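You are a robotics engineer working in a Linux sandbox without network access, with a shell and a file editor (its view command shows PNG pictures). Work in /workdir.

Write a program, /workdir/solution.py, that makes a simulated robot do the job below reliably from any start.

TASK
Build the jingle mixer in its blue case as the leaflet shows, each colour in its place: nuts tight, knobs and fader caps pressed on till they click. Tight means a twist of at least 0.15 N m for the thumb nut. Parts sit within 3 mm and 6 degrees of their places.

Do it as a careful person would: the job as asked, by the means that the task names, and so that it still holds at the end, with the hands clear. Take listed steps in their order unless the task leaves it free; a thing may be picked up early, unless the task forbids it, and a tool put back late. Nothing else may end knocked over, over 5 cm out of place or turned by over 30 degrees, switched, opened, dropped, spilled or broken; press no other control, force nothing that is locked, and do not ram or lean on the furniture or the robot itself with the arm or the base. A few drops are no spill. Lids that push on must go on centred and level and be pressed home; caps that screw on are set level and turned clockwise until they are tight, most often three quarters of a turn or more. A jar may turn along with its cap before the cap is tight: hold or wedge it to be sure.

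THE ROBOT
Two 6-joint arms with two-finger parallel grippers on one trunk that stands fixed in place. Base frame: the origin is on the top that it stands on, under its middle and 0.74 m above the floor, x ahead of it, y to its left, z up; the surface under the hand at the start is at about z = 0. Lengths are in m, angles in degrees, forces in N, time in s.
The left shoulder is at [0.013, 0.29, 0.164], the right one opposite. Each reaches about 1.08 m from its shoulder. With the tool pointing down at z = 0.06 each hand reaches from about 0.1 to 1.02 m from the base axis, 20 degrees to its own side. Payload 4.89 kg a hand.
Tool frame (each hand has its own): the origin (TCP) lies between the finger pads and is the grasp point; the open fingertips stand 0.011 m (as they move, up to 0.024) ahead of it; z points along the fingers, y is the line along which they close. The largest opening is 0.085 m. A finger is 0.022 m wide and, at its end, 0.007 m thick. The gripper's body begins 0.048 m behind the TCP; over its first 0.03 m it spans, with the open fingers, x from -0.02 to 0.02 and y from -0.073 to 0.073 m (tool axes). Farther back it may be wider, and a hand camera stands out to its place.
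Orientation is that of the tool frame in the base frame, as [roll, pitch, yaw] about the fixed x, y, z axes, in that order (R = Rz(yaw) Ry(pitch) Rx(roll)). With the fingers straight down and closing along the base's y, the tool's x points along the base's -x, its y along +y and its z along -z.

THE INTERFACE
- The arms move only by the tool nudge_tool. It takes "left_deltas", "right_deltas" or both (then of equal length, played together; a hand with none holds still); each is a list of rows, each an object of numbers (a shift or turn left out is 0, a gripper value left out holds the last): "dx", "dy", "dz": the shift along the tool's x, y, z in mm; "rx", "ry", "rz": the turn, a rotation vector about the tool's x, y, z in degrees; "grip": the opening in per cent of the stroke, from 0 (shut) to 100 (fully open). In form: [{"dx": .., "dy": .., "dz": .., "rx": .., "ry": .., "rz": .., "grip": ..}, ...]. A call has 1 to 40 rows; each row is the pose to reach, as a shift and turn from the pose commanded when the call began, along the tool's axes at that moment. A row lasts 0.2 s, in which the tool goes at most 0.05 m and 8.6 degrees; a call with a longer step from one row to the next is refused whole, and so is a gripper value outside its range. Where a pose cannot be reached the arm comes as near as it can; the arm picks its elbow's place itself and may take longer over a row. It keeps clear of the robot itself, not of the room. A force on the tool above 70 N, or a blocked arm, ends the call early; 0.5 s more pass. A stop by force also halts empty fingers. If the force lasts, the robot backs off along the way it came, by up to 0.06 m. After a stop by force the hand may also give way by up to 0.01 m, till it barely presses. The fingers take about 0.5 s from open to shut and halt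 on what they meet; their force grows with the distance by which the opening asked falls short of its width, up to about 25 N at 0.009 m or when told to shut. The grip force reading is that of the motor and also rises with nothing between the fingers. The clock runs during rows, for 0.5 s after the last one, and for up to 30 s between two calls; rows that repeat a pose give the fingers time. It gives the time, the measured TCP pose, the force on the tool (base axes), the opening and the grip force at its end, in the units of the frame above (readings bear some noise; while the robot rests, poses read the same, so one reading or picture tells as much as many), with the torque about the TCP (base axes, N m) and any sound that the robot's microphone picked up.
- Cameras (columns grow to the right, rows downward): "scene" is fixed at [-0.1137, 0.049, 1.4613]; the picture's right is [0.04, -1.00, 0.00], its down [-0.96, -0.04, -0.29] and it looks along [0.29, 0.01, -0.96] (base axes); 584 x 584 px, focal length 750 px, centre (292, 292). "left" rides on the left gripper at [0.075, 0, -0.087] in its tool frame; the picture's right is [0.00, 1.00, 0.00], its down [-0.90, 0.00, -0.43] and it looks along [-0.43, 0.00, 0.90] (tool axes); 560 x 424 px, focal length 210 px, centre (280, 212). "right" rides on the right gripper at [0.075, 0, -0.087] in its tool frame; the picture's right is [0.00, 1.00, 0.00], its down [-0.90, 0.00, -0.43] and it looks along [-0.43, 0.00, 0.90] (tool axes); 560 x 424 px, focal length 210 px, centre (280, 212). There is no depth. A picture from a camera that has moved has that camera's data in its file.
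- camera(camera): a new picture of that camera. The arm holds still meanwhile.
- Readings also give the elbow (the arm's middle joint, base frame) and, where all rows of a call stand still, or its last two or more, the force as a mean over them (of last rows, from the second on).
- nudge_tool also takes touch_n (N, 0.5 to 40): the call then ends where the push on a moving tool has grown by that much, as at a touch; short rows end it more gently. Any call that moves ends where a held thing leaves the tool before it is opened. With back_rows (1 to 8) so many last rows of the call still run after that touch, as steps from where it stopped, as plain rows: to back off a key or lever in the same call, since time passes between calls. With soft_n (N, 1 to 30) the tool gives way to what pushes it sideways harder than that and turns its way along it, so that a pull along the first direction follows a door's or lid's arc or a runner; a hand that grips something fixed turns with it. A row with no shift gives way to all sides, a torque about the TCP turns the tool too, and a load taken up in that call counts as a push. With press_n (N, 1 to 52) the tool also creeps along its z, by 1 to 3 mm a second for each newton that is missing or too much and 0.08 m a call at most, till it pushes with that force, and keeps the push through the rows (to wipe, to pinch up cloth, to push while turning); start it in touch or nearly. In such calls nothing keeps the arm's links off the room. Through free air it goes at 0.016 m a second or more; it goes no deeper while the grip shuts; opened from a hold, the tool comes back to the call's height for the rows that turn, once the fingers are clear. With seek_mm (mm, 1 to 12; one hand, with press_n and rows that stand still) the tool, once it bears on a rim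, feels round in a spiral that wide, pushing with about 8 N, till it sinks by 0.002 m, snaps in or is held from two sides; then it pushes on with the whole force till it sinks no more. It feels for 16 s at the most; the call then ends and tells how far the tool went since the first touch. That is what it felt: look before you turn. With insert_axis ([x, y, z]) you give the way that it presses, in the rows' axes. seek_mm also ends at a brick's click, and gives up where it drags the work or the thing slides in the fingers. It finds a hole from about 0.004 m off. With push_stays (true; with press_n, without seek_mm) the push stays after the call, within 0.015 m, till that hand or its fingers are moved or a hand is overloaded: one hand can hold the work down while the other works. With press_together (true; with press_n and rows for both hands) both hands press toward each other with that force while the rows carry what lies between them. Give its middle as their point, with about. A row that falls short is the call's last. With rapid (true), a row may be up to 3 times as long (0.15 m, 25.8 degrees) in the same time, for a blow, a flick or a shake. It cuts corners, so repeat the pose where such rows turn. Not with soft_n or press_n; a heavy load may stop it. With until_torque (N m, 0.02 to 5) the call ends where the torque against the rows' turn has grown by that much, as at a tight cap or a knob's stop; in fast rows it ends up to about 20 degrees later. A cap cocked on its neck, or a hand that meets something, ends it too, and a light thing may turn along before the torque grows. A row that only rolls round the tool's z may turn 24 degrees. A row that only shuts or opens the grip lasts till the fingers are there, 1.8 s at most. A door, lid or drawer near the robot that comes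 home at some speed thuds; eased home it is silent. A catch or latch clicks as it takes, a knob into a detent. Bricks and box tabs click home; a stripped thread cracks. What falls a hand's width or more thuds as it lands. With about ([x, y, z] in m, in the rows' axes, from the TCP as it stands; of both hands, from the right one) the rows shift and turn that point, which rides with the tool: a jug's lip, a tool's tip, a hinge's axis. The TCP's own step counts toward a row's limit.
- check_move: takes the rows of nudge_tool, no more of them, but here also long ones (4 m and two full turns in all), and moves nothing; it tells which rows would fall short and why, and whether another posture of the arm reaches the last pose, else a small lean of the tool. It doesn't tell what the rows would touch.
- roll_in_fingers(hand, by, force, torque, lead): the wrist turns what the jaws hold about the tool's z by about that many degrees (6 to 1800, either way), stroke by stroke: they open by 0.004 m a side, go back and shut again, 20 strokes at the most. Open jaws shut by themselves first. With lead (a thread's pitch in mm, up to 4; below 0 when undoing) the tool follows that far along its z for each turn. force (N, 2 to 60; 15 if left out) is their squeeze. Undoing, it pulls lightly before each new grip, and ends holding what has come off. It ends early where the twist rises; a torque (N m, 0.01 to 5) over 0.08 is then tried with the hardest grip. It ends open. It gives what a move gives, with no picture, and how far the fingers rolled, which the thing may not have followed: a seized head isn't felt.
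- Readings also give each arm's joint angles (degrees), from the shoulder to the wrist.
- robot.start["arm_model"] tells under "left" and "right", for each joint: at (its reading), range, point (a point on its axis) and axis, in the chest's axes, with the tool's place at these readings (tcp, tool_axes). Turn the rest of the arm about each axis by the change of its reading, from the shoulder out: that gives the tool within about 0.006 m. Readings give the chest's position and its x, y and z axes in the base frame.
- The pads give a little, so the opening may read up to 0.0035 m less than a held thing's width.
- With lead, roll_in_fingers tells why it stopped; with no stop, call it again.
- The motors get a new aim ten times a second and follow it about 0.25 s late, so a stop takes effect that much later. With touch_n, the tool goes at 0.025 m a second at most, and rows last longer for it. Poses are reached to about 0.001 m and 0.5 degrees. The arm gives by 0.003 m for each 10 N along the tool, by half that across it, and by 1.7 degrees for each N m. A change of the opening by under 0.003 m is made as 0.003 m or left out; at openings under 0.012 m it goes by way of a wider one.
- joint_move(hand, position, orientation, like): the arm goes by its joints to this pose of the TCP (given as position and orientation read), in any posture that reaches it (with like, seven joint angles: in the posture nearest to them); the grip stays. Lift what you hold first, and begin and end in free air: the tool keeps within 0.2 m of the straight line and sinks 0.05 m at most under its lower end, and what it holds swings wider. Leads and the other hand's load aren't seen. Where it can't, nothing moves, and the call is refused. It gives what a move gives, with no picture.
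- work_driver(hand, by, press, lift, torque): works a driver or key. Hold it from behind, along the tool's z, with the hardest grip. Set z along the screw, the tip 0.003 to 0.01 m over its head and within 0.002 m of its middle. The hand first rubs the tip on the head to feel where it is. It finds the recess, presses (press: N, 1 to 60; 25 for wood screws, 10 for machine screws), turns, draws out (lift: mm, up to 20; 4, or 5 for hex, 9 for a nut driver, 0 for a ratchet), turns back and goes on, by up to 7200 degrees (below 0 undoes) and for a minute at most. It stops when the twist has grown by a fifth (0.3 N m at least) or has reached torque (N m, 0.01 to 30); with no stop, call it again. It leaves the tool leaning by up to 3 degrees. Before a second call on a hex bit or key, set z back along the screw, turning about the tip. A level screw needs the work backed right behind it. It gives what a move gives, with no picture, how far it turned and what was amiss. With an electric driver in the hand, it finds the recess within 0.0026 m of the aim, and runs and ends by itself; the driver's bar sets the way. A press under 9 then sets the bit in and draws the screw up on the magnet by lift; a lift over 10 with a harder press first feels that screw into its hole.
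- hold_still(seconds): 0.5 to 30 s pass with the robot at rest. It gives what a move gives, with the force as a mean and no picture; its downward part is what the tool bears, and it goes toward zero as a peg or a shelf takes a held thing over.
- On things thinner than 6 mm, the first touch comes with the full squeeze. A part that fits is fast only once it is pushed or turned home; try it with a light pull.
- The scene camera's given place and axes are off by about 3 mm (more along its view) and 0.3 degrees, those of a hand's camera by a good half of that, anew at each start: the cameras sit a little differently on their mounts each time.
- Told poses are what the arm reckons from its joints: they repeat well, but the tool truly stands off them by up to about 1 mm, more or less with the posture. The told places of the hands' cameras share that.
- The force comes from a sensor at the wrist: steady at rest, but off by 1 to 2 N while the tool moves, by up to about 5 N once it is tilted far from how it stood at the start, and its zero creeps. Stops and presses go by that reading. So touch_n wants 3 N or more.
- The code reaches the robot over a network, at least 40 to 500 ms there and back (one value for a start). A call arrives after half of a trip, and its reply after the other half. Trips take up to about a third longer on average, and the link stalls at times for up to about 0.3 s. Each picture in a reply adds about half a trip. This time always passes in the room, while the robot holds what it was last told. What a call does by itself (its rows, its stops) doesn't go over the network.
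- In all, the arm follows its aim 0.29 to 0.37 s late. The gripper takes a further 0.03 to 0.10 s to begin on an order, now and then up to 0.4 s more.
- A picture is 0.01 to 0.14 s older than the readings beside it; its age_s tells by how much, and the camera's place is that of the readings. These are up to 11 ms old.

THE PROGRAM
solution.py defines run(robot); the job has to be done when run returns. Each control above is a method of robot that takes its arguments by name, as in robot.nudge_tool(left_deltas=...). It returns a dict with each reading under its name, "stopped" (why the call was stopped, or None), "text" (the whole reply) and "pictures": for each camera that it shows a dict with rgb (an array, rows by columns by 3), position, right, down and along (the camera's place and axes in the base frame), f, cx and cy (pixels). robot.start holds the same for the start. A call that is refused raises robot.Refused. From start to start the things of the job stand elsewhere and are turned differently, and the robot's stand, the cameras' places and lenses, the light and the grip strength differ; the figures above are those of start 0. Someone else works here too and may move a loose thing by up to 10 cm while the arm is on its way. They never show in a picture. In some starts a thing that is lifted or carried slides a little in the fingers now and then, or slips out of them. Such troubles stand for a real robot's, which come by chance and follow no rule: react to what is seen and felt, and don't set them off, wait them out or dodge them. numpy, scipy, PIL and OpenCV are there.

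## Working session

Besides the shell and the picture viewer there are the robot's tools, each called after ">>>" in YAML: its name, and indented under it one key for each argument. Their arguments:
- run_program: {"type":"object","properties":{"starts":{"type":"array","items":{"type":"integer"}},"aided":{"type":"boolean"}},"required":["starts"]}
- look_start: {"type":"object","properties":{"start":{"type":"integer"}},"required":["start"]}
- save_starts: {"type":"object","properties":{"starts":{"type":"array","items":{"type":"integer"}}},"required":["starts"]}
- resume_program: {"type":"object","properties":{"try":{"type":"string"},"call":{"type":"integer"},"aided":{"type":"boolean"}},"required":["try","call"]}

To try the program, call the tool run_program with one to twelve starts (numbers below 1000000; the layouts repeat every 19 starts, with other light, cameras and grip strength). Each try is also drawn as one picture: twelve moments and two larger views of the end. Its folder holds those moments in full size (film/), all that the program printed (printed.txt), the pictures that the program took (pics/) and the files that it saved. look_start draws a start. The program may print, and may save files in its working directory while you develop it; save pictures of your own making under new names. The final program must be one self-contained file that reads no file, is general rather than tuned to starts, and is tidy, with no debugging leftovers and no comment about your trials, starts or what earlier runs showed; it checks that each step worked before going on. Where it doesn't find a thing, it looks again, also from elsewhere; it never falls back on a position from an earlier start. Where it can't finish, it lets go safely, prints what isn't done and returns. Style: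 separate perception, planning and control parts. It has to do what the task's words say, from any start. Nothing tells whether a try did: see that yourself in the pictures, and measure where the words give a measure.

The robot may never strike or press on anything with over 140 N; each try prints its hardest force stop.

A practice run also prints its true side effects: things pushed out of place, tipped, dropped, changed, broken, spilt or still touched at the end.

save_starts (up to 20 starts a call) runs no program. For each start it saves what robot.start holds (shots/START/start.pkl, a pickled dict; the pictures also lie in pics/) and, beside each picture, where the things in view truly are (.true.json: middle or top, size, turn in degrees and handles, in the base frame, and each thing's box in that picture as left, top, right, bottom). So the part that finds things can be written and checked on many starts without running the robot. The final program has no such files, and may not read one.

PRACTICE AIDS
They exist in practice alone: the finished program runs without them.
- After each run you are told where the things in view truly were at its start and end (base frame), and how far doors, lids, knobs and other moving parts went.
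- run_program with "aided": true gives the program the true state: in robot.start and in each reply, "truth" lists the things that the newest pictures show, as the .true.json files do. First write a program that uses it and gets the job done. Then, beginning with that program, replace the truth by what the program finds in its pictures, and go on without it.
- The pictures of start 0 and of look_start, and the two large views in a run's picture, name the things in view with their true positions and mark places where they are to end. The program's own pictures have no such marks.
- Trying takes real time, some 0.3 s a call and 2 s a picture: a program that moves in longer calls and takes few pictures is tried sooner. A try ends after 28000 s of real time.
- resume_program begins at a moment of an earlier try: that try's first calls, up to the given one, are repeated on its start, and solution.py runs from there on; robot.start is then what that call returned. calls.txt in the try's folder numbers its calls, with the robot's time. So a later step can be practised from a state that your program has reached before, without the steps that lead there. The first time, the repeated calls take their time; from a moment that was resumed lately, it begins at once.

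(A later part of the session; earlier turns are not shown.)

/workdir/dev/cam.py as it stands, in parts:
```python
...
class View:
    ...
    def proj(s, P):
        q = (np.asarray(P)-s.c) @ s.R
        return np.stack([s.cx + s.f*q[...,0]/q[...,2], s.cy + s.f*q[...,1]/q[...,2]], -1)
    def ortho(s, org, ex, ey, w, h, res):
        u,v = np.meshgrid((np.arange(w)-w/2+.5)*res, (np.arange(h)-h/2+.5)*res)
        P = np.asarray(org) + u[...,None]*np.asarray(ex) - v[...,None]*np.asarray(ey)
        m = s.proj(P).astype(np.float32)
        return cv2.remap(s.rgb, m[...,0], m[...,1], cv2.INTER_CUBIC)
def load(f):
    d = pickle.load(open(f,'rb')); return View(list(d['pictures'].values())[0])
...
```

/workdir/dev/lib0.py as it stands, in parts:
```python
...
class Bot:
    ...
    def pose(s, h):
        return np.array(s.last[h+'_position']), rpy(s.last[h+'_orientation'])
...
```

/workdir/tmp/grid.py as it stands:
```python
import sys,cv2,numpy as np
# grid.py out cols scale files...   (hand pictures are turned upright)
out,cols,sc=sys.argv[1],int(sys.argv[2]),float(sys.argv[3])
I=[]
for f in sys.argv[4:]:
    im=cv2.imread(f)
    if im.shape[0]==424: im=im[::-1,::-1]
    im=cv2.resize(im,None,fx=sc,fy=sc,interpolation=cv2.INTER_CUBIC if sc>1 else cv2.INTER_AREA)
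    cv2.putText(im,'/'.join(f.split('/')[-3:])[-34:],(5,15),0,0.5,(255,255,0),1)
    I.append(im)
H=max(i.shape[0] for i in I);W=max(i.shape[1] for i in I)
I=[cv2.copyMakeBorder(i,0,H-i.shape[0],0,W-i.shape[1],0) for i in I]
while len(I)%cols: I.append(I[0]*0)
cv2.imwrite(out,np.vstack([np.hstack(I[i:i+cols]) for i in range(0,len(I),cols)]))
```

```bash
cd /workdir; cat > dev/ba.py <<'E'
import sys; sys.path.insert(0,'/workdir/dev')
from cam import *
from scipy.spatial.transform import Rotation as Rot
from scipy.optimize import least_squares
from scipy.ndimage import map_coordinates
import copy
def rect(cu,cv,w,h,z,step=3,sign=1,margin=1.5):
    P=[];N=[]
    for n,t,L,D in (((1,0),(0,1),h,w),((-1,0),(0,1),h,w),((0,1),(1,0),w,h),((0,-1),(1,0),w,h)):
        for s in np.linspace(-1,1,step):
            s=s*(L/2-margin)
            P.append([cu+n[0]*D/2+t[0]*s,cv+n[1]*D/2+t[1]*s,z]);N.append([sign*n[0],sign*n[1],0])
    return np.array(P)/1000,np.array(N,float)
def circ(cu,cv,r,z,n=16,sign=1):
    a=np.arange(n)*2*np.pi/n
    N=np.stack([np.cos(a),np.sin(a),0*a],1)
    return (np.array([cu,cv,z])+r*N)/1000,sign*N
def cat(L): return np.vstack([l[0] for l in L]),np.vstack([l[1] for l in L])
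def corr(v,he):
    w=copy.copy(v); w.c=v.c+v.R@he[:3]/1000; w.R=v.R@Rot.from_rotvec(he[3:6],degrees=True).as_matrix(); return w
FM=None
def fingers():
    global FM
    if FM is None:
        im=cv2.imread('/workdir/runs/004_start0/p7.png').max(2)<150
        im[:240]=0
        FM=cv2.dilate(im.astype(np.uint8),np.ones((13,13)))>0
    return FM
def search(v,F,P,N,rng,thr):
    T=np.cross([0,0,1.],N)
    q=v.proj(P); t=v.proj(P+1e-4*T)-q; n0=v.proj(P+1e-4*N)-q
    n=np.stack([t[:,1],-t[:,0]],1); n/=np.linalg.norm(n,axis=1)[:,None]; n*=np.sign((n*n0).sum(1))[:,None]
    s=np.arange(-rng-1,rng+1.01,.25)
    X=q[:,None]+s[None,:,None]*n[:,None]
    pr=map_coordinates(F,[X[...,1],X[...,0]],order=3,mode='nearest')
    g=pr[:,:-6]-pr[:,6:]; ss=s[3:-3]
    k=np.clip(g.argmax(1),1,g.shape[1]-2); i=np.arange(len(k))
    a,b,c=g[i,k-1],g[i,k],g[i,k+1]
    off=ss[k]+.25*np.clip(.5*(a-c)/np.minimum(a-2*b+c,-1e-9),-1,1)
    qi=np.round(q).astype(int)
    ok=(b>thr)&(b>=a)&(b>=c)&(q[:,0]>4)&(q[:,0]<555)&(q[:,1]>4)&(q[:,1]<419)&(((P-v.c)@v.R[:,2])>0)
    ok&=~fingers()[qi[:,1].clip(0,423),qi[:,0].clip(0,559)]
    return q+off[:,None]*n,n,ok
def place(M,pose):
    R=Rot.from_euler('z',pose[3],degrees=True).as_matrix()
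    return M[0]@R.T+np.array(pose[:3])/1000, M[1]@R.T
E
cat > tmp/ba1.py <<'E'
import sys; sys.path.insert(0,'dev')
from ba import *
V=[load(f'runs/004_start0/b{i}.pkl') for i in (0,1,2,4,5,6,7,8,9,11)]
def green(v):
    f=v.rgb.astype(float); return f[...,1]-f[...,0]
F=[green(v) for v in V]
def model(g): return cat([rect(0,0,g[0],g[1],0,40)]+[circ(a*g[2],b*g[3],g[4],0,sign=-1) for a in(-1,1) for b in(-1,1)])
x=np.array([0,0,0,0,0,0, 265,425,18,-90, 259,159,117,67,3.7,209.8])
def cv(v,x):
    w=corr(v,x); w.f=x[15]; return w
for rng in (4,2,1.5):
    P,N=place(model(x[10:]),x[6:10])
    obs=[search(cv(v,x),f,P,N,rng,10) for v,f in zip(V,F)]
    def res(x):
        P,N=place(model(x[10:]),x[6:10])
        return np.concatenate([((cv(v,x).proj(P)-o[0])*o[1]).sum(1)[o[2]] for v,o in zip(V,obs)])
    r=least_squares(res,x,loss='soft_l1',f_scale=.3);x=r.x
    print(np.round(x,2),np.median(abs(r.fun)),len(r.fun))
M=model(x[10:])
for v,o in zip(V,obs):
    def res(p):
        R=Rot.from_euler('xyz',p[3:],degrees=True).as_matrix()
        return ((cv(v,x).proj(M[0]@R.T+p[:3]/1000)-o[0])*o[1]).sum(1)[o[2]]
    r=least_squares(res,[*x[6:9],0,0,x[9]],loss='soft_l1',f_scale=.3);print(np.round(r.x,2),np.median(abs(r.fun)))
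V=[load(f'runs/004_start0/p{i}.pkl') for i in range(8)]
F=[v.rgb.astype(float)@[.3,.59,.11] for v in V]
def model(g):
    L=[circ(a*g[2],b*g[3],g[4],0,sign=-1) for a in(-1,1) for b in(-1,1)]
    L+=[circ(g[5]+g[6]*a,b,g[9],0,sign=-1) for a in (-1,0,1) for b in g[7:9]]
    L+=[rect(g[5]+g[6]*a,g[10],g[11],g[12],0,6,sign=-1) for a in (-1,0,1)]
    L+=[rect(a,b,g[17],g[17],0,8,sign=-1) for a in g[13:15] for b in g[15:17]]
    L+=[rect(*g[18:22],0,8,sign=-1), rect(0,0,g[0],g[1],0,40)]
    return cat(L)
def cv(v,x): return corr(v,x)
x=np.array([0,0,0,0,0,0, 522,444,19,133, 270,170,117,67,3.5,-42,38,50,10,4.3,-38,6.4,43.5,40,82,-4,-46,29.4,55,50,48.5,22.5])
for rng in (4,2,1.5):
    P,N=place(model(x[10:]),x[6:10])
    obs=[search(cv(v,x),f,P,N,rng,15) for v,f in zip(V,F)]
    def res(x):
        P,N=place(model(x[10:]),x[6:10])
        return np.concatenate([((cv(v,x).proj(P)-o[0])*o[1]).sum(1)[o[2]] for v,o in zip(V,obs)])
    r=least_squares(res,x,loss='soft_l1',f_scale=.3);x=r.x
np.set_printoptions(suppress=True)
print(np.round(x,2),np.median(abs(r.fun)),len(r.fun))
M=model(x[10:])
for v,o in zip(V,obs):
    def res(p):
        R=Rot.from_euler('xyz',p[3:],degrees=True).as_matrix()
        return ((cv(v,x).proj(M[0]@R.T+p[:3]/1000)-o[0])*o[1]).sum(1)[o[2]]
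    r=least_squares(res,[*x[6:9],0,0,x[9]],loss='soft_l1',f_scale=.3);print(np.round(r.x,2),np.median(abs(r.fun)))
E
python3 -c "
import numpy as np; np.set_printoptions(suppress=True,linewidth=160); exec(open('tmp/ba1.py').read())"
python3 - <<'E'
import cv2,numpy as np
R='/workdir/runs/004_start0/'
def crop(n,x,y,w=110,h=90,s=5): return cv2.resize(cv2.imread(R+n+'.png')[::-1,::-1][y:y+h,x:x+w],None,fx=s,fy=s,interpolation=cv2.INTER_CUBIC)
cv2.imwrite('/workdir/tmp/a.png',np.vstack([np.hstack([crop('c7',100,240),crop('c7',310,160),crop('s5',420,275)]),np.hstack([crop('s1',50,200),crop('s1',160,200),crop('b9',190,200)])]))
E
```

```text
[  0.41  -1.39   7.02  -0.03  -0.15   0.11 264.21 424.79  19.09 -90.11 248.44 152.44 112.25  64.24   3.27 209.91] 0.14757433016656896 1732
[  0.41  -1.42   6.93  -0.04  -0.15   0.11 264.21 424.79  18.99 -90.1  248.54 152.51 112.28  64.26   3.36 210.04] 0.14149231883471292 1727
[  0.41  -1.45   6.99  -0.04  -0.15   0.1  264.21 424.79  18.98 -90.1  248.47 152.46 112.25  64.24   3.35 210.05] 0.14164065750795 1726
[264.19 424.58  18.76  -0.04   0.09 -90.09] 0.08643706067807894
[264.17 424.91  19.03  -0.02   0.03 -90.13] 0.0946737625538702
[264.39 424.71  18.96  -0.15   0.12 -90.11] 0.08484018129475152
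[264.33 424.32  18.94  -0.16   0.07 -90.13] 0.08057903398687274
[264.3  424.61  19.12  -0.02   0.08 -90.08] 0.0860999402520944
[264.39 424.59  19.06  -0.13   0.2  -90.07] 0.10152742703228788
[264.05 424.48  19.02  -0.04   0.1  -90.09] 0.11939718253974921
[264.24 424.75  18.99   0.02   0.04 -90.11] 0.0944327033886083
[264.24 424.43  18.97  -0.15   0.12 -90.11] 0.13154748291324933
[264.2  424.83  18.88  -0.12  -0.05 -90.13] 0.087059189784721
[  0.35   0.27   1.07  -0.01  -0.09   0.04 521.36 443.75  18.72 132.67 269.64 169.98 116.83  66.9    3.38 -41.91  37.88  49.93  10.03   4.   -37.81   6.04
  42.93  39.86  81.75  -3.96 -45.86  29.38  54.79  49.9   48.42  22.5 ] 0.14117347178086587 3932
[521.55 443.78  18.57   0.09   0.01 132.69] 0.0890108214275838
[521.31 443.76  18.75   0.01  -0.04 132.65] 0.11910756317998178
[521.36 443.72  18.66  -0.02  -0.02 132.65] 0.09127198218828392
[521.32 443.75  18.88  -0.03  -0.06 132.66] 0.11837110963988702
[521.32 443.77  18.76   0.02  -0.08 132.65] 0.07977760034508287
[521.37 443.72  18.84  -0.     0.02 132.65] 0.1113199606055138
[521.04 443.44  18.51   0.01   0.05 132.65] 0.14577287164097785
[521.42 443.7   18.81  -0.04  -0.   132.67] 0.15429874491323048
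```

View /workdir/tmp/a.png

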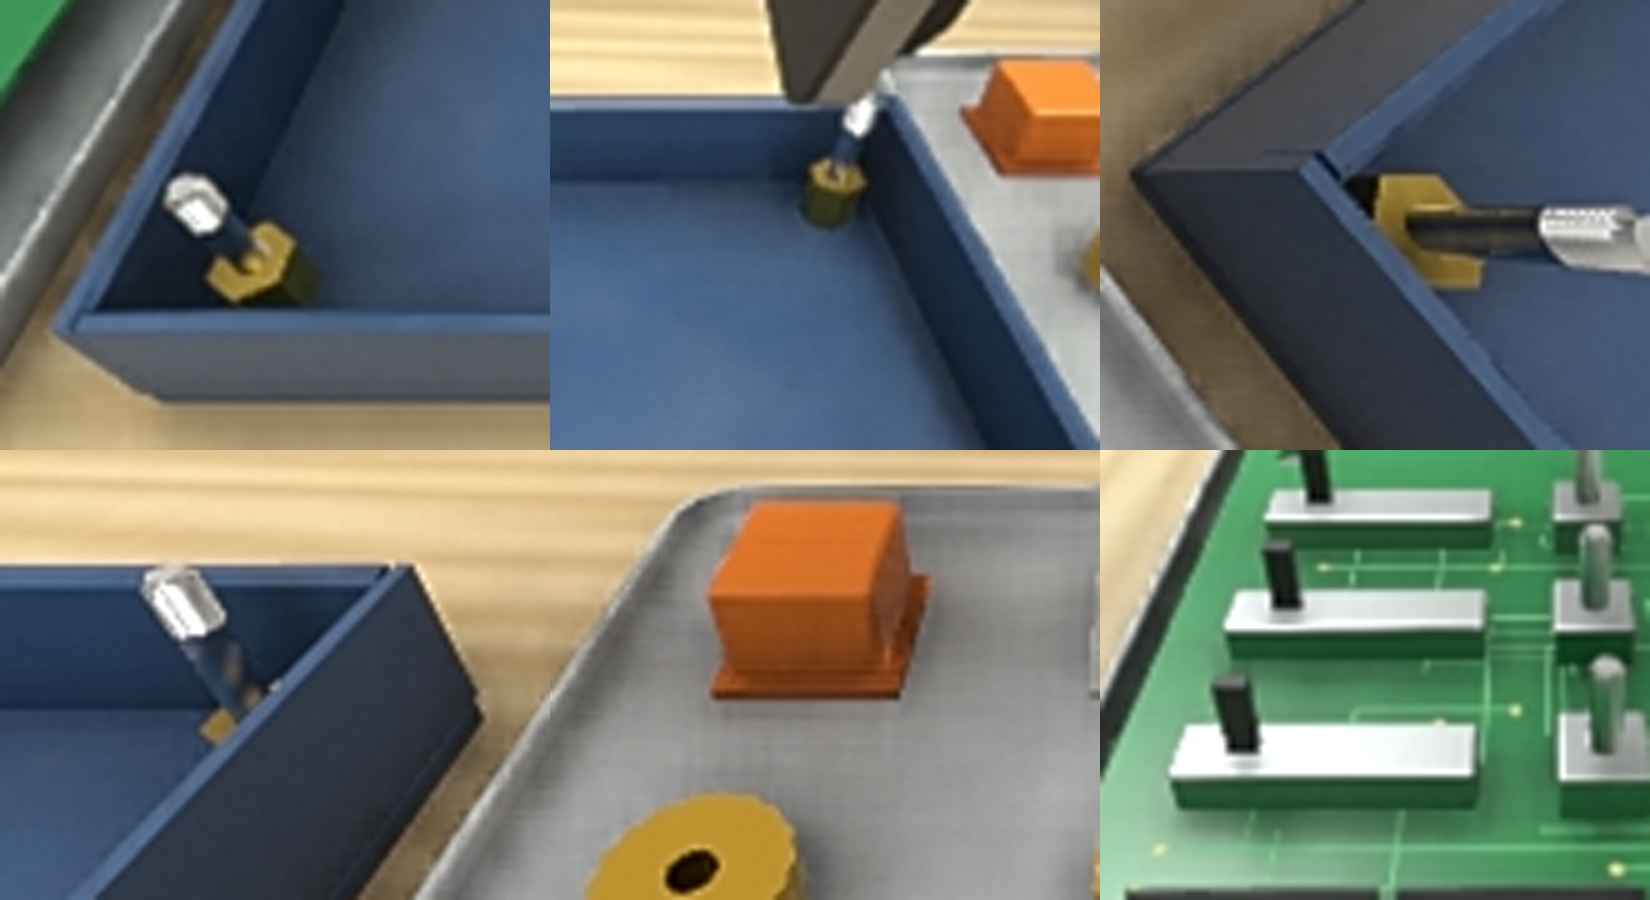

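```bash
cd /workdir; cat > tmp/ba2.py <<'E'
import sys; sys.path.insert(0,'dev')
from ba import *
np.set_printoptions(suppress=True,linewidth=160)
he=np.array([0.35,0.3,0.85,-0.01,-0.1,0.05])
def lum(v): return v.rgb.astype(float)@[.3,.59,.11]
def fit(V,feat,model,x,name,thr=8,rngs=(4,2,1.5),sel=None):
    F=[feat(v) for v in V]; x=np.array(x,float)
    for rng in rngs:
        P,N=model(x)
        obs=[search(v,f,P,N,rng,thr) for v,f in zip(V,F)]
        if sel: obs=[(o[0],o[1],o[2]&sel(v,P,N)) for v,o in zip(V,obs)]
        def res(x):
            P,N=model(x)
            return np.concatenate([((v.proj(P)-o[0])*o[1]).sum(1)[o[2]] for v,o in zip(V,obs)])
        r=least_squares(res,x,loss='cauchy',f_scale=.4);x=r.x
    print(name,np.round(x,2),round(np.median(abs(r.fun)),2),len(r.fun)); return x
far=lambda v,P,N:((P-v.c)*N).sum(1)>0
V=[corr(load(f'runs/004_start0/b{i}.pkl'),he) for i in (0,1,2,4,5,6,7,8,9,11)]
green=lambda v: v.rgb[...,1]*1.-v.rgb[...,0]
B=fit(V,green,lambda x:place(cat([rect(0,0,x[4],x[5],0,40)]+[circ(a*117,b*67,x[6],0,sign=-1) for a in(-1,1) for b in(-1,1)]),x),[264.3,424.7,18,-90,259,159,3.5],'board')
red=lambda v: v.rgb[...,0]*1.
fit(V,red,lambda x:place(cat([rect(u,x[0],x[1],x[2],x[3],8) for u in(-80,-42,-4)]),B),[-38,12,52,8],'fader body')
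fit(V,red,lambda x:place(cat([rect(u,v,x[0],x[0],x[1],8) for u in(-80,-42,-4) for v in (10,50)]),B),[16,8],'pot')
fit(V,lambda v:-green(v),lambda x:place(cat([circ(u,v,x[0],x[1]) for u in(-80,-42,-4) for v in (10,50)]),B),[3,28],'shaft',sel=far,rngs=(2,2,1))
fit(V,lambda v:-lum(v),lambda x:place(cat([rect(u,x[0],x[1],x[2],x[3],3,margin=1) for u in(-80,-42,-4)]),B),[-52,4,6,25],'lever',sel=far,rngs=(3,2,2,1))
fit(V,lambda v:-v.rgb[...,1]*1.,lambda x:place(rect(*x,8),B),[55,50,46,20,16],'meter',sel=far)
fit(V,lambda v:-v.rgb[...,1]*1.,lambda x:place(cat([rect(u,v,x[0],x[0],x[1],8,sign=-1) for u in(40,82) for v in (-4,-46)]),B),[34,4],'frames in',sel=far)
V=[corr(load(f'runs/004_start0/p{i}.pkl'),he) for i in range(8)]
Pn=[521.36,443.75,18.7,132.67]
fit(V,lambda v:-lum(v),lambda x:place(cat([rect(s*x[0],0,x[1],x[2],x[3],8,margin=2.5) for s in(-1,1)]),Pn),[121,9,50,22],'handle',sel=far)
V=[corr(load(f'runs/004_start0/c{i}.pkl'),he) for i in range(8)]+[corr(load(f'runs/003_start0/{n}.pkl'),he) for n in ('board','board1','case')]
blue=lambda v: v.rgb[...,2]*1.-v.rgb[...,0]
def sel(v,P,N): return far(v,P,N)==(P[:,2]>0.015)
for nm,ft in (('blue',blue),('red',lambda v:-red(v))):
    C=fit(V,ft,lambda x:place(cat([rect(0,0,x[4],x[5],x[6],40),rect(0,0,x[4],x[5],0,40)]),x),[270,110,0,-90,270,170,32],'case '+nm,sel=sel,rngs=(8,4,2,1.5))
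ims=[]
for z in (18,46):
  row=[]
  for v in V[:6]:
    a=np.radians(C[3]);ex=np.array([np.cos(a),np.sin(a),0]);ey=np.array([-np.sin(a),np.cos(a),0])
    o=np.array([C[0],C[1],z])/1000+ex*.117-ey*.067
    im=v.ortho(o,ex,ey,280,280,.00015);cv2.circle(im,(140,140),20,(255,0,0));cv2.circle(im,(140,140),47,(255,0,0));row.append(im)
  ims.append(np.hstack(row))
cv2.imwrite('tmp/a.png',np.vstack(ims)[...,::-1])
E
python3 tmp/ba2.py
```

```text
board [264.28 424.79  17.96 -90.04 258.72 158.74   3.5 ] 0.16 1725
fader body [-37.96  11.55  51.23   9.06] 0.15 933
pot [15.72 10.19] 0.24 1813
shaft [ 2.8  28.15] 0.25 323
lever [ -7706.13      3.08 -15302.63     24.92] 0.19 113
meter [   54.93  2162.63    45.42 -4206.15    18.27] 0.14 91
frames in [33.36  3.39] 0.19 428
handle [118.68   9.18  50.68  20.57] 0.17 249
case blue [269.25 110.02   1.91 -90.04 270.16 169.79  31.55] 0.1 1217
case red [269.29 109.75   1.68 -90.04 270.17 170.04  31.56] 0.16 1118
```

View /workdir/tmp/a.png

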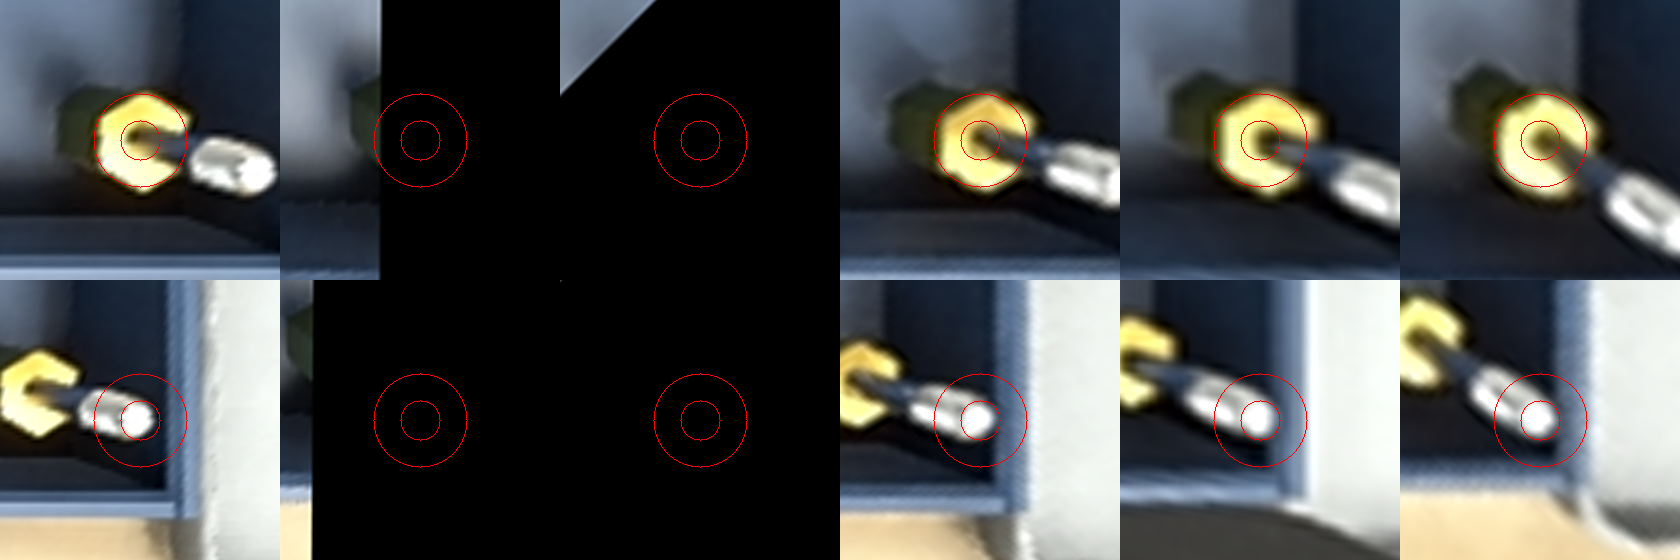

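```bash
cd /workdir; cat > dev/lib1.py <<'E'
import math, pickle, time
import numpy as np, cv2
from scipy.spatial.transform import Rotation as Rot
np.set_printoptions(suppress=True, linewidth=200)
def rpy(o): return Rot.from_euler('xyz', o, degrees=True).as_matrix()
def Rz(a): return Rot.from_euler('z', a, degrees=True).as_matrix()
def Ry(a): return Rot.from_euler('y', a, degrees=True).as_matrix()
DOWN = np.diag([-1., 1., -1.])
def down(yaw=0., pitch=0.):
    return Rz(yaw) @ Ry(-pitch) @ DOWN
STD = ('t:', 'left_', 'right_', 'chest', 'left joints', 'right joints')
class Arm:
    def __init__(s, robot, h):
        s.r = robot; s.h = h; s.last = robot.hold_still(seconds=0.5); s.sync()
    def pose(s):
        return np.array(s.last[s.h+'_position'])*1000, rpy(s.last[s.h+'_orientation'])
    def sync(s): s.p, s.R = s.pose()
    def show(s, tag):
        r = s.last; h = s.h
        ex = [l for l in r['text'].split('\n') if not l.startswith(STD)]
        print(h[0], tag, '->', np.round(s.pose()[0],1), r[h+'_orientation'], 'F', r[h+'_force'], 'T', r[h+'_wrist_torque'], 'w', r[h+'_gripper_width'], r[h+'_finger_force'], 't', r['t'], ex)
    def call(s, name, **kw):
        s.last = getattr(s.r, name)(**kw); s.show(name); return s.last
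    def go(s, p=None, R=None, grip=None, step=40, turn=8., hold=0, **kw):
        p = s.p if p is None else np.array(p, float); R = s.R if R is None else R
        d = s.R.T @ (p - s.p); rv = Rot.from_matrix(s.R.T @ R).as_rotvec(degrees=True)
        n = max(1, math.ceil(np.linalg.norm(d)/step), math.ceil(np.linalg.norm(rv)/turn))
        rows = []
        for i in list(range(1, n+1)) + [n]*hold:
            r = dict(zip(('dx','dy','dz','rx','ry','rz'), map(float, [*(d*i/n), *(rv*i/n)])))
            if grip is not None: r['grip'] = float(grip/0.85)
            rows.append(r)
        s.last = s.r.nudge_tool(**{s.h+'_deltas': rows}, **kw)
        s.p, s.R = p, R
        if s.last['stopped'] or 'press_n' in kw or np.linalg.norm(s.pose()[0]-p) > 8: s.sync()
        s.show(f'{np.round(p,1)} {kw}')
        return s.last
    def by(s, d, **kw): return s.go(s.p + np.array(d), **kw)
    def shot(s, name, cam=None):
        cam = cam or s.h
        r = s.r.camera(camera=cam); r['read'] = s.last
        pickle.dump(r, open(f'{name}.pkl', 'wb'))
        cv2.imwrite(f'{name}.png', r['pictures'][cam]['rgb'][..., ::-1])
        return r
    def truth(s, *names):
        for t in s.last.get('truth', []):
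            if any(n in t['name'] for n in names): print('   ', t['name'], t['centre'], t['yaw'], t['tilt'], t['foot_top_z'])
E
cat dev/lib1.py > solution.py; cat >> solution.py <<'E'

def run(robot):
    a = Arm(robot, 'left')
    a.go([400, 100, 320], down())
    a.go([274.3, 428.8, 100], grip=32)
    a.go([274.3, 428.8, 43.5], step=10, touch_n=5)
    a.go(grip=0, hold=2); a.shot('b_grip')
    a.by([0,0,50], step=10, hold=3); a.truth('board'); a.shot('b_up')
    a.go([279.3, 113.9, 93.5], step=25, hold=2); a.truth('board')
    a.go([279.3, 113.9, 78], step=5, hold=2); a.shot('b_over')
    a.go([279.3, 113.9, 42], step=2, touch_n=4); a.truth('board', 'case')
    a.go(hold=3); a.shot('b_in')
    if a.p[2] > 50:
        a.go(hold=5, press_n=8, seek_mm=3); a.truth('board', 'case')
        a.go(hold=3)
    a.go(grip=32, hold=1); a.by([0,0,80]); a.truth('board', 'case'); a.shot('b_done')
    # orange pad -> (82,-4)
    a.go([370.3, -80.1, 100], grip=45); a.shot('pad0')
    a.go([370.3, -80.1, 35], step=10, touch_n=5)
    a.go(grip=0, hold=2); a.shot('pad1')
    a.by([0,0,60]); a.go([265.3, 27.9, 95]); a.go([265.3, 27.9, 60], hold=2); a.shot('pad2')
    a.go([265.3, 27.9, 47], step=2, touch_n=4); a.truth('orange')
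    a.go(grip=36, hold=1); a.by([0,0,80]); a.truth('orange'); a.shot('pad3')
    # panel
    c = np.array([521.36, 443.75, 0]); u = Rz(132.67)[:,0]
    g = c + 119*u
    a.go([400,400,140], down(-60)); a.go(g + [0,0,100], down(132.67-270), grip=28); a.shot('p0')
    a.go(g + [0,0,45], step=10, touch_n=5, hold=2)
    a.go(grip=0, hold=2); a.shot('p_grip')
    a.by([0,0,60], step=6, hold=3); a.truth('panel'); a.shot('p_up'); a.shot('p_up_s', 'scene')
    a.call('hold_still', seconds=5); a.truth('panel'); a.shot('p_up2')
E
```

```text
(no output)
```

>>> run_program:
  starts: [0]
  aided: true

```text
start 0: the program ran to its end; ended at 67 s after 43 calls; force stops 0; side effects: mixer panel is still touched; picture: runs/006_start0/film.png
truly, at the start (base frame, m): circuit board middle [0.265, 0.425, 0.032], turned -90.0 degrees; front panel middle [0.522, 0.444, 0.029], turned 133.0 degrees; green jingle pad middle [0.371, -0.208, 0.015], turned -90.0 degrees; orange jingle pad middle [0.371, -0.08, 0.015], turned -90.0 degrees; purple jingle pad middle [0.371, -0.272, 0.015], turned -90.0 degrees; white jingle pad middle [0.371, -0.144, 0.015], turned -90.0 degrees; thumb nut middle [0.311, -0.08, 0.011], turned -90.0 degrees; thumb nut middle [0.311, -0.144, 0.011], turned -90.0 degrees; thumb nut middle [0.434, -0.179, 0.007], turned -92.0 degrees; thumb nut middle [0.311, -0.272, 0.011], turned -90.0 degrees; red knob middle [0.265, -0.101, 0.014], turned -126.0 degrees; red knob middle [0.454, -0.237, 0.01], turned -6.0 degrees; blue knob middle [0.275, -0.192, 0.014], turned 16.0 degrees; blue knob middle [0.111, -0.119, 0.01], turned 52.0 degrees; yellow knob middle [0.268, -0.235, 0.014], turned -116.0 degrees; yellow knob middle [0.254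, -0.276, 0.014], turned -90.0 degrees
truly, at the end (base frame, m): circuit board middle [0.27, 0.109, 0.036], turned -90.0 degrees; front panel middle [0.517, 0.448, 0.058], turned 133.0 degrees; green jingle pad middle [0.371, -0.208, 0.015], turned -90.0 degrees; orange jingle pad middle [0.266, 0.028, 0.034], turned -90.0 degrees; purple jingle pad middle [0.371, -0.272, 0.015], turned -90.0 degrees; white jingle pad middle [0.371, -0.144, 0.015], turned -90.0 degrees; thumb nut middle [0.311, -0.08, 0.011], turned -90.0 degrees; thumb nut middle [0.311, -0.144, 0.011], turned -90.0 degrees; thumb nut middle [0.434, -0.179, 0.007], turned -92.0 degrees; thumb nut middle [0.311, -0.272, 0.011], turned -90.0 degrees; red knob middle [0.265, -0.101, 0.014], turned -126.0 degrees; red knob middle [0.454, -0.237, 0.01], turned -6.0 degrees; blue knob middle [0.275, -0.192, 0.014], turned 16.0 degrees; blue knob middle [0.111, -0.119, 0.01], turned 52.0 degrees; yellow knob middle [0.268, -0.235, 0.014], turned -116.0 degrees; yellow knob middle [0.254, -0.276, 0.014], turned -90.0 degrees
01] w 0.032 0.0 t 31.6 []
    circuit board [0.27, 0.109, 0.036] -90.0 0 [0.02, 0.051]
l [370.3 -80.1 100. ] {} -> [369.9 -81.1 100. ] [179.2, 0.2, 180.0] F [-0.2, 0.3, 0.0] T [-0.08, 0.01, -0.01] w 0.0448 0.0 t 33.7 []
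l [370.3 -80.1  35. ] {'touch_n': 5} -> [370.7 -80.5  35.7] [179.4, 0.3, 180.0] F [0.1, 0.1, 0.1] T [-0.02, 0.01, 0.02] w 0.0448 0.1 t 37.1 []
l [370.3 -80.1  35. ] {} -> [370.8 -80.5  35.4] [179.5, 0.3, 180.0] F [-0.2, 0.1, 0.3] T [-0.03, 0.0, 0.01] w 0.026 24.6 t 38.6 []
l [370.3 -80.1  95. ] {} -> [370.4 -79.8  95.8] [179.4, 0.3, 180.0] F [0.0, -0.2, -0.6] T [0.03, 0.0, 0.0] w 0.026 24.3 t 39.9 []
l [265.3  27.9  95. ] {} -> [265.6  28.2  95.1] [179.5, 0.3, 180.0] F [0.1, 0.0, -0.5] T [0.02, 0.02, 0.02] w 0.026 24.7 t 41.4 []
l [265.3  27.9  60. ] {} -> [265.5  28.2  60.3] [179.5, 0.3, 180.0] F [-0.1, 0.1, -0.2] T [-0.03, -0.01, 0.01] w 0.026 24.4 t 42.7 []
l [265.3  27.9  47. ] {'touch_n': 4} -> [265.6  27.8  53.7] [179.5, 0.3, 180.0] F [0.2, -0.3, 1.2] T [0.03, -0.01, 0.01] w 0.026 24.6 t 44.6 ["stopped in row 6 (left hand): the force on the tool changed by as much as was asked; the commanded pose now lies on the row's line, as far along as the tool got"]
    orange jingle pad [0.266, 0.028, 0.034] -90.0 0 [0.023, 0.045]
l [265.6  27.8  53.7] {} -> [265.6  27.9  53.6] [179.5, 0.3, 180.0] F [0.2, -0.1, 0.5] T [0.03, 0.04, 0.01] w 0.036 0.1 t 45.9 []
l [265.6  27.8 133.7] {} -> [265.3  28.  133.6] [179.5, 0.4, 180.0] F [0.0, -0.2, -0.1] T [0.04, 0.01, -0.01] w 0.036 0.0 t 47.0 []
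    orange jingle pad [0.266, 0.028, 0.034] -90.0 0 [0.023, 0.045]
l [400. 400. 140.] {} -> [400.  400.1 140.1] [-179.6, 0.1, 120.1] F [0.4, -0.2, 0.5] T [0.03, 0.02, 0.0] w 0.036 0.1 t 49.9 []
l [440.7 531.2 100. ] {} -> [440.7 531.5  99.6] [179.9, 0.2, 42.6] F [0.2, 0.2, 0.1] T [-0.04, 0.02, 0.0] w 0.0281 0.0 t 52.7 []
l [440.7 531.2  45. ] {'touch_n': 5} -> [441.1 531.1  44.9] [-180.0, 0.2, 42.6] F [-0.2, 0.2, 0.5] T [-0.05, -0.03, 0.0] w 0.0281 0.1 t 56.2 []
l [440.7 531.2  45. ] {} -> [441.1 531.1  45. ] [179.9, 0.2, 42.7] F [0.5, -0.3, 0.7] T [0.03, 0.0, -0.03] w 0.0096 24.6 t 57.7 []
l [440.7 531.2 105. ] {} -> [440.4 531.5 104.5] [-179.9, 0.3, 42.6] F [0.1, -0.2, -2.5] T [0.23, 0.24, -0.01] w 0.012 24.9 t 61.1 []
    front panel [0.517, 0.448, 0.057] 133.0 14 [0.011, 0.104]
l hold_still -> [440.2 531.5 104.7] [-179.9, 0.0, 42.6] F [0.2, -0.1, -2.4] T [0.08, 0.19, -0.03] w 0.012 25.0 t 67.1 []
    front panel [0.517, 0.448, 0.058] 133.0 14 [0.012, 0.103]
```

```bash
cd /workdir; R=runs/006_start0; head -32 $R/printed.txt | cut -c1-420; python3 tmp/grid.py tmp/a.png 3 1 $R/{b_up,b_over,b_in,b_done,pad1,pad3,p_grip,p_up,p_up2}.png
```

```text
l [400. 100. 320.] {} -> [399.2 100.6 320.2] [-180.0, 0.2, -179.9] F [0.4, 0.0, -0.5] T [0.01, 0.09, -0.01] w 0.0853 0.1 t 2.8 []
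l [274.3 428.8 100. ] {} -> [274.6 429.2  99.7] [-179.9, -0.1, -180.0] F [-0.1, -0.3, -0.2] T [0.04, -0.03, 0.0] w 0.0316 0.0 t 5.7 []
l [274.3 428.8  43.5] {'touch_n': 5} -> [274.4 429.1  61.3] [179.9, -0.2, -180.0] F [0.1, 0.3, 0.3] T [-0.05, 0.02, 0.03] w 0.0316 0.0 t 8.1 ["left hand out of reach, approached as far as the arm can: row 5 (row 5: the arm would meet the robot's body; short by 0.008 m and 0.0 degrees)"]
l [274.4 429.1  61.3] {} -> [274.4 429.   61.3] [179.9, -0.2, -180.0] F [0.3, -0.3, 0.7] T [0.0, 0.01, 0.03] w 0.006 23.7 t 9.6 []
l [274.4 429.1 111.3] {} -> [274.6 429.4 111.1] [179.9, -0.2, -180.0] F [0.2, 0.2, -1.5] T [-0.03, 0.02, 0.0] w 0.006 24.0 t 12.3 []
    circuit board [0.265, 0.426, 0.081] -90.0 0 [0.066, 0.097]
l [279.3 113.9  93.5] {} -> [278.9 114.2  93.8] [179.9, -0.2, -180.0] F [0.0, 0.4, -1.5] T [-0.07, -0.01, 0.03] w 0.006 23.9 t 16.2 []
    circuit board [0.27, 0.11, 0.064] -90.0 0 [0.048, 0.08]
l [279.3 113.9  78. ] {} -> [279.1 114.1  78.7] [179.9, -0.2, -180.0] F [0.1, 0.1, -1.5] T [0.02, 0.02, 0.02] w 0.006 23.3 t 18.1 []
l [279.3 113.9  42. ] {'touch_n': 4} -> [279.1 114.4  65.5] [179.9, -0.2, -180.0] F [0.1, 0.2, 0.6] T [-0.02, 0.03, 0.01] w 0.006 24.3 t 20.7 ["stopped in row 9 (left hand): the force on the tool changed by as much as was asked; the commanded pose now lies on the row's line, as far along as the tool got"]
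    circuit board [0.27, 0.11, 0.036] -90.0 0 [0.02, 0.051]
l [279.1 114.4  65.5] {} -> [279.1 114.4  65.5] [179.9, -0.2, -180.0] F [0.3, 0.1, 0.5] T [-0.02, 0.02, 0.01] w 0.006 23.8 t 22.2 []
l [279.1 114.4  65.5] {'press_n': 8, 'seek_mm': 3} -> [278.7 113.   64.6] [179.4, 0.3, 180.0] F [-0.3, 0.6, 0.9] T [-0.02, -0.01, 0.0] w 0.006 24.6 t 27.8 ['the left tool went since the first touch: [-0.0002, -0.0013, -0.0006]', 'stopped in row 6 (left hand): it sank and bears again, or is held from two sides; the commanded pose is now the measured one']
    circuit board [0.27, 0.109, 0.036] -90.0 0 [0.02, 0.051]
l [278.7 113.   64.6] {} -> [278.8 113.   64.6] [179.4, 0.2, 180.0] F [-0.8, 0.5, -0.2] T [0.0, -0.04, 0.02] w 0.006 24.3 t 29.2 []
l [278.7 113.   64.6] {} -> [278.8 113.   64.6] [179.4, 0.2, 180.0] F [-0.3, 0.2, -0.1] T [-0.04, -0.02, 0.02] w 0.032 0.0 t 30.5 []
l [278.7 113.  144.6] {} -> [278.9 113.3 144.4] [179.5, 0.3, 180.0] F [0.0, -0.2, -0.5] T [0.02, 0.0, 0.01] w 0.032 0.0 t 31.6 []
    circuit board [0.27, 0.109, 0.036] -90.0 0 [0.02, 0.051]
l [370.3 -80.1 100. ] {} -> [369.9 -81.1 100. ] [179.2, 0.2, 180.0] F [-0.2, 0.3, 0.0] T [-0.08, 0.01, -0.01] w 0.0448 0.0 t 33.7 []
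l [370.3 -80.1  35. ] {'touch_n': 5} -> [370.7 -80.5  35.7] [179.4, 0.3, 180.0] F [0.1, 0.1, 0.1] T [-0.02, 0.01, 0.02] w 0.0448 0.1 t 37.1 []
l [370.3 -80.1  35. ] {} -> [370.8 -80.5  35.4] [179.5, 0.3, 180.0] F [-0.2, 0.1, 0.3] T [-0.03, 0.0, 0.01] w 0.026 24.6 t 38.6 []
l [370.3 -80.1  95. ] {} -> [370.4 -79.8  95.8] [179.4, 0.3, 180.0] F [0.0, -0.2, -0.6] T [0.03, 0.0, 0.0] w 0.026 24.3 t 39.9 []
l [265.3  27.9  95. ] {} -> [265.6  28.2  95.1] [179.5, 0.3, 180.0] F [0.1, 0.0, -0.5] T [0.02, 0.02, 0.02] w 0.026 24.7 t 41.4 []
l [265.3  27.9  60. ] {} -> [265.5  28.2  60.3] [179.5, 0.3, 180.0] F [-0.1, 0.1, -0.2] T [-0.03, -0.01, 0.01] w 0.026 24.4 t 42.7 []
l [265.3  27.9  47. ] {'touch_n': 4} -> [265.6  27.8  53.7] [179.5, 0.3, 180.0] F [0.2, -0.3, 1.2] T [0.03, -0.01, 0.01] w 0.026 24.6 t 44.6 ["stopped in row 6 (left hand): the force on the tool changed by as much as was asked; the commanded pose now lies on the row's line, as far along as the tool got"]
    orange jingle pad [0.266, 0.028, 0.034] -90.0 0 [0.023, 0.045]
l [265.6  27.8  53.7] {} -> [265.6  27.9  53.6] [179.5, 0.3, 180.0] F [0.2, -0.1, 0.5] T [0.03, 0.04, 0.01] w 0.036 0.1 t 45.9 []
l [265.6  27.8 133.7] {} -> [265.3  28.  133.6] [179.5, 0.4, 180.0] F [0.0, -0.2, -0.1] T [0.04, 0.01, -0.01] w 0.036 0.0 t 47.0 []
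    orange jingle pad [0.266, 0.028, 0.034] -90.0 0 [0.023, 0.045]
l [400. 400. 140.] {} -> [400.  400.1 140.1] [-179.6, 0.1, 120.1] F [0.4, -0.2, 0.5] T [0.03, 0.02, 0.0] w 0.036 0.1 t 49.9 []
l [440.7 531.2 100. ] {} -> [440.7 531.5  99.6] [179.9, 0.2, 42.6] F [0.2, 0.2, 0.1] T [-0.04, 0.02, 0.0] w 0.0281 0.0 t 52.7 []
l [440.7 531.2  45. ] {'touch_n': 5} -> [441.1 531.1  44.9] [-180.0, 0.2, 42.6] F [-0.2, 0.2, 0.5] T [-0.05, -0.03, 0.0] w 0.0281 0.1 t 56.2 []
```

View /workdir/tmp/a.png

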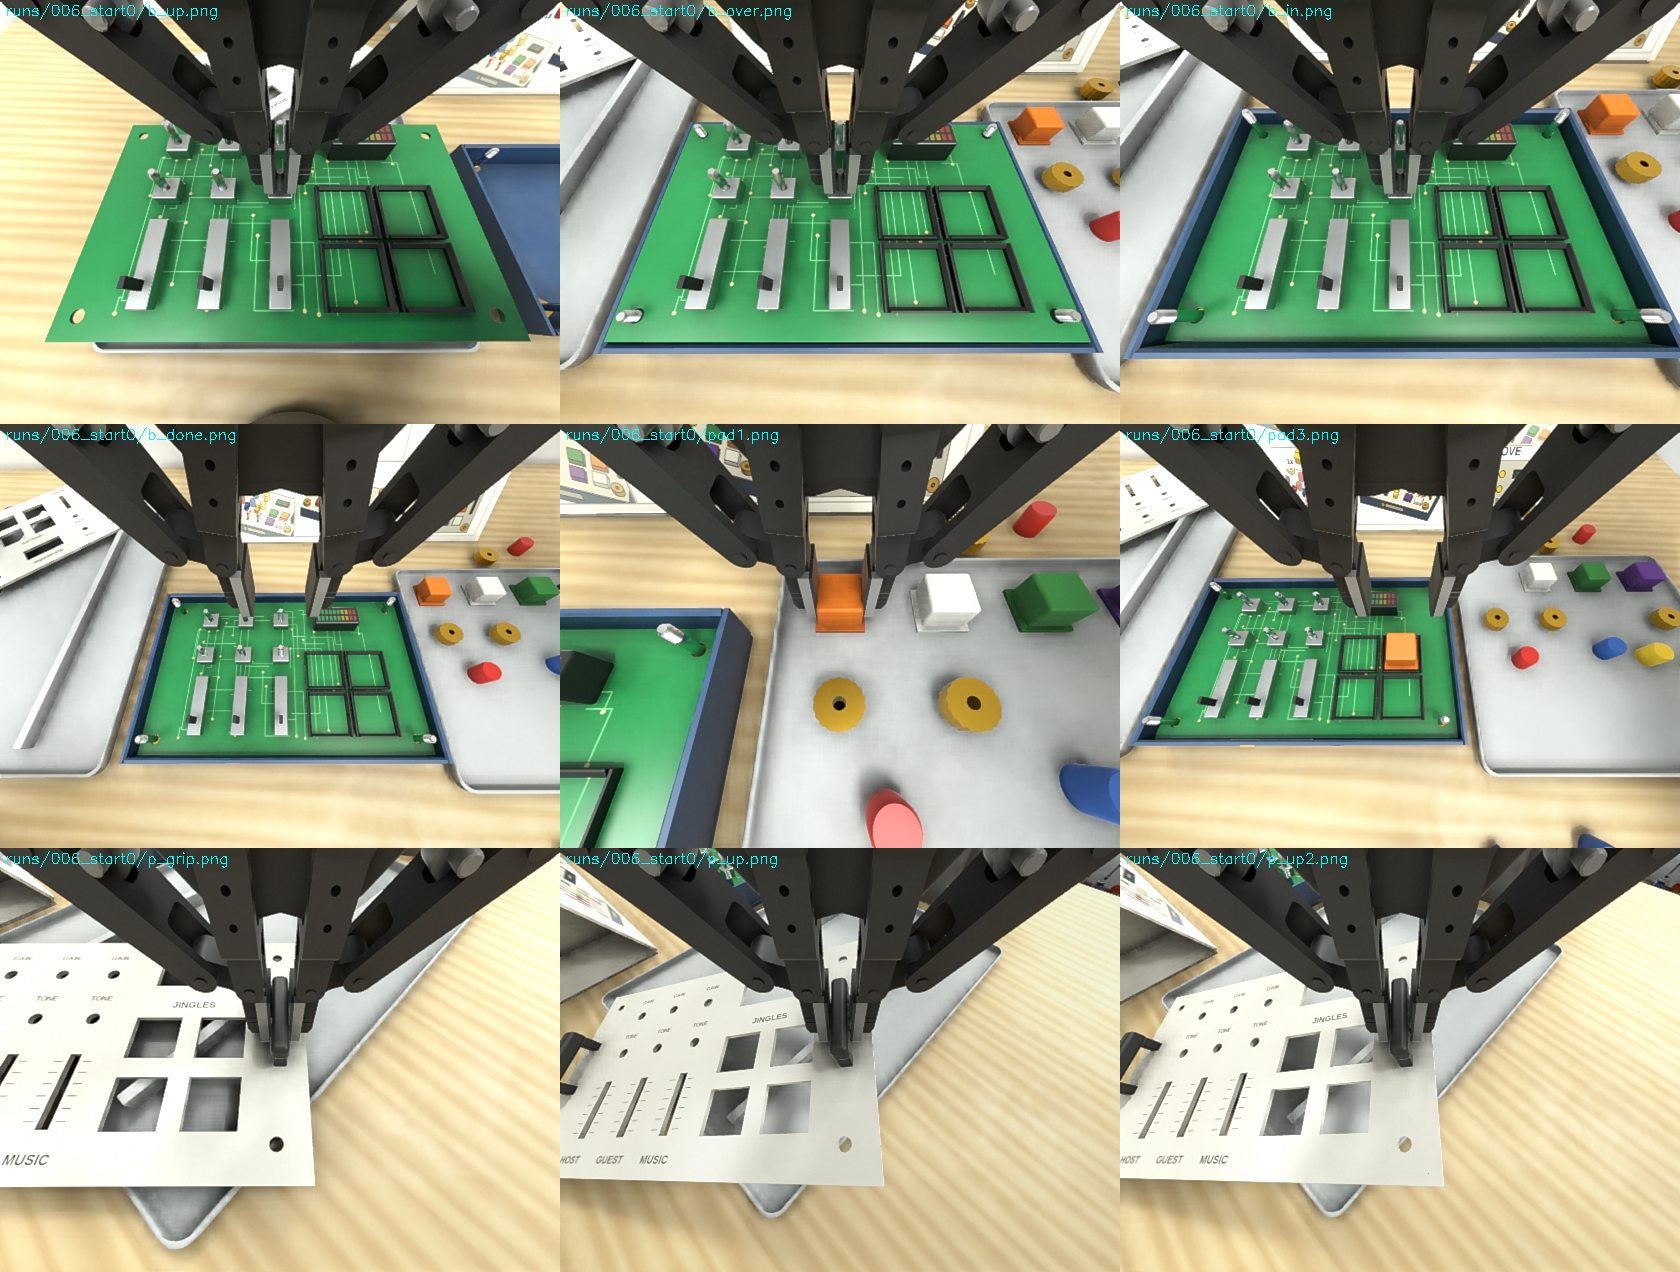

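```bash
cd /workdir; tail -14 runs/006_start0/calls.txt; cat dev/lib1.py > solution.py; cat >> solution.py <<'E'

def run(robot):
    a = Arm(robot, 'left')
    c = np.array([521.36, 443.75, 0]); u = Rz(132.67)[:,0]; v = Rz(132.67)[:,1]
    a.go([400,400,140], down(-60))
    for k,(dv,z) in enumerate(((16,44.5),(-20,43.5),(16,42))):
        g = c + 119*u + dv*v
        a.go(g + [0,0,80], down(132.67-270), grip=28)
        a.go(g + [0,0,z], step=5, touch_n=5, hold=2)
        a.go(grip=0, hold=2); a.shot(f'p_grip{k}')
        p = a.p.copy()
        a.by([0,0,60], step=6, hold=3); a.truth('panel'); a.shot(f'p_up{k}')
        a.by([0,0,30], step=30); a.by([0,0,-30], step=30)
        a.call('hold_still', seconds=10); a.truth('panel'); a.shot(f'p_up2{k}')
        a.go(p, step=6); a.go(grip=28, hold=1); a.truth('panel')
    a.by([0,0,60])
E
```

```text
30 45.9 s nudge_tool
31 47.0 s nudge_tool
32 47.1 s camera
33 49.9 s nudge_tool
34 52.7 s nudge_tool
35 52.8 s camera
36 56.2 s nudge_tool
37 57.7 s nudge_tool
38 57.8 s camera
39 61.1 s nudge_tool
40 61.2 s camera
41 61.4 s camera
42 67.1 s hold_still
43 67.2 s camera
```

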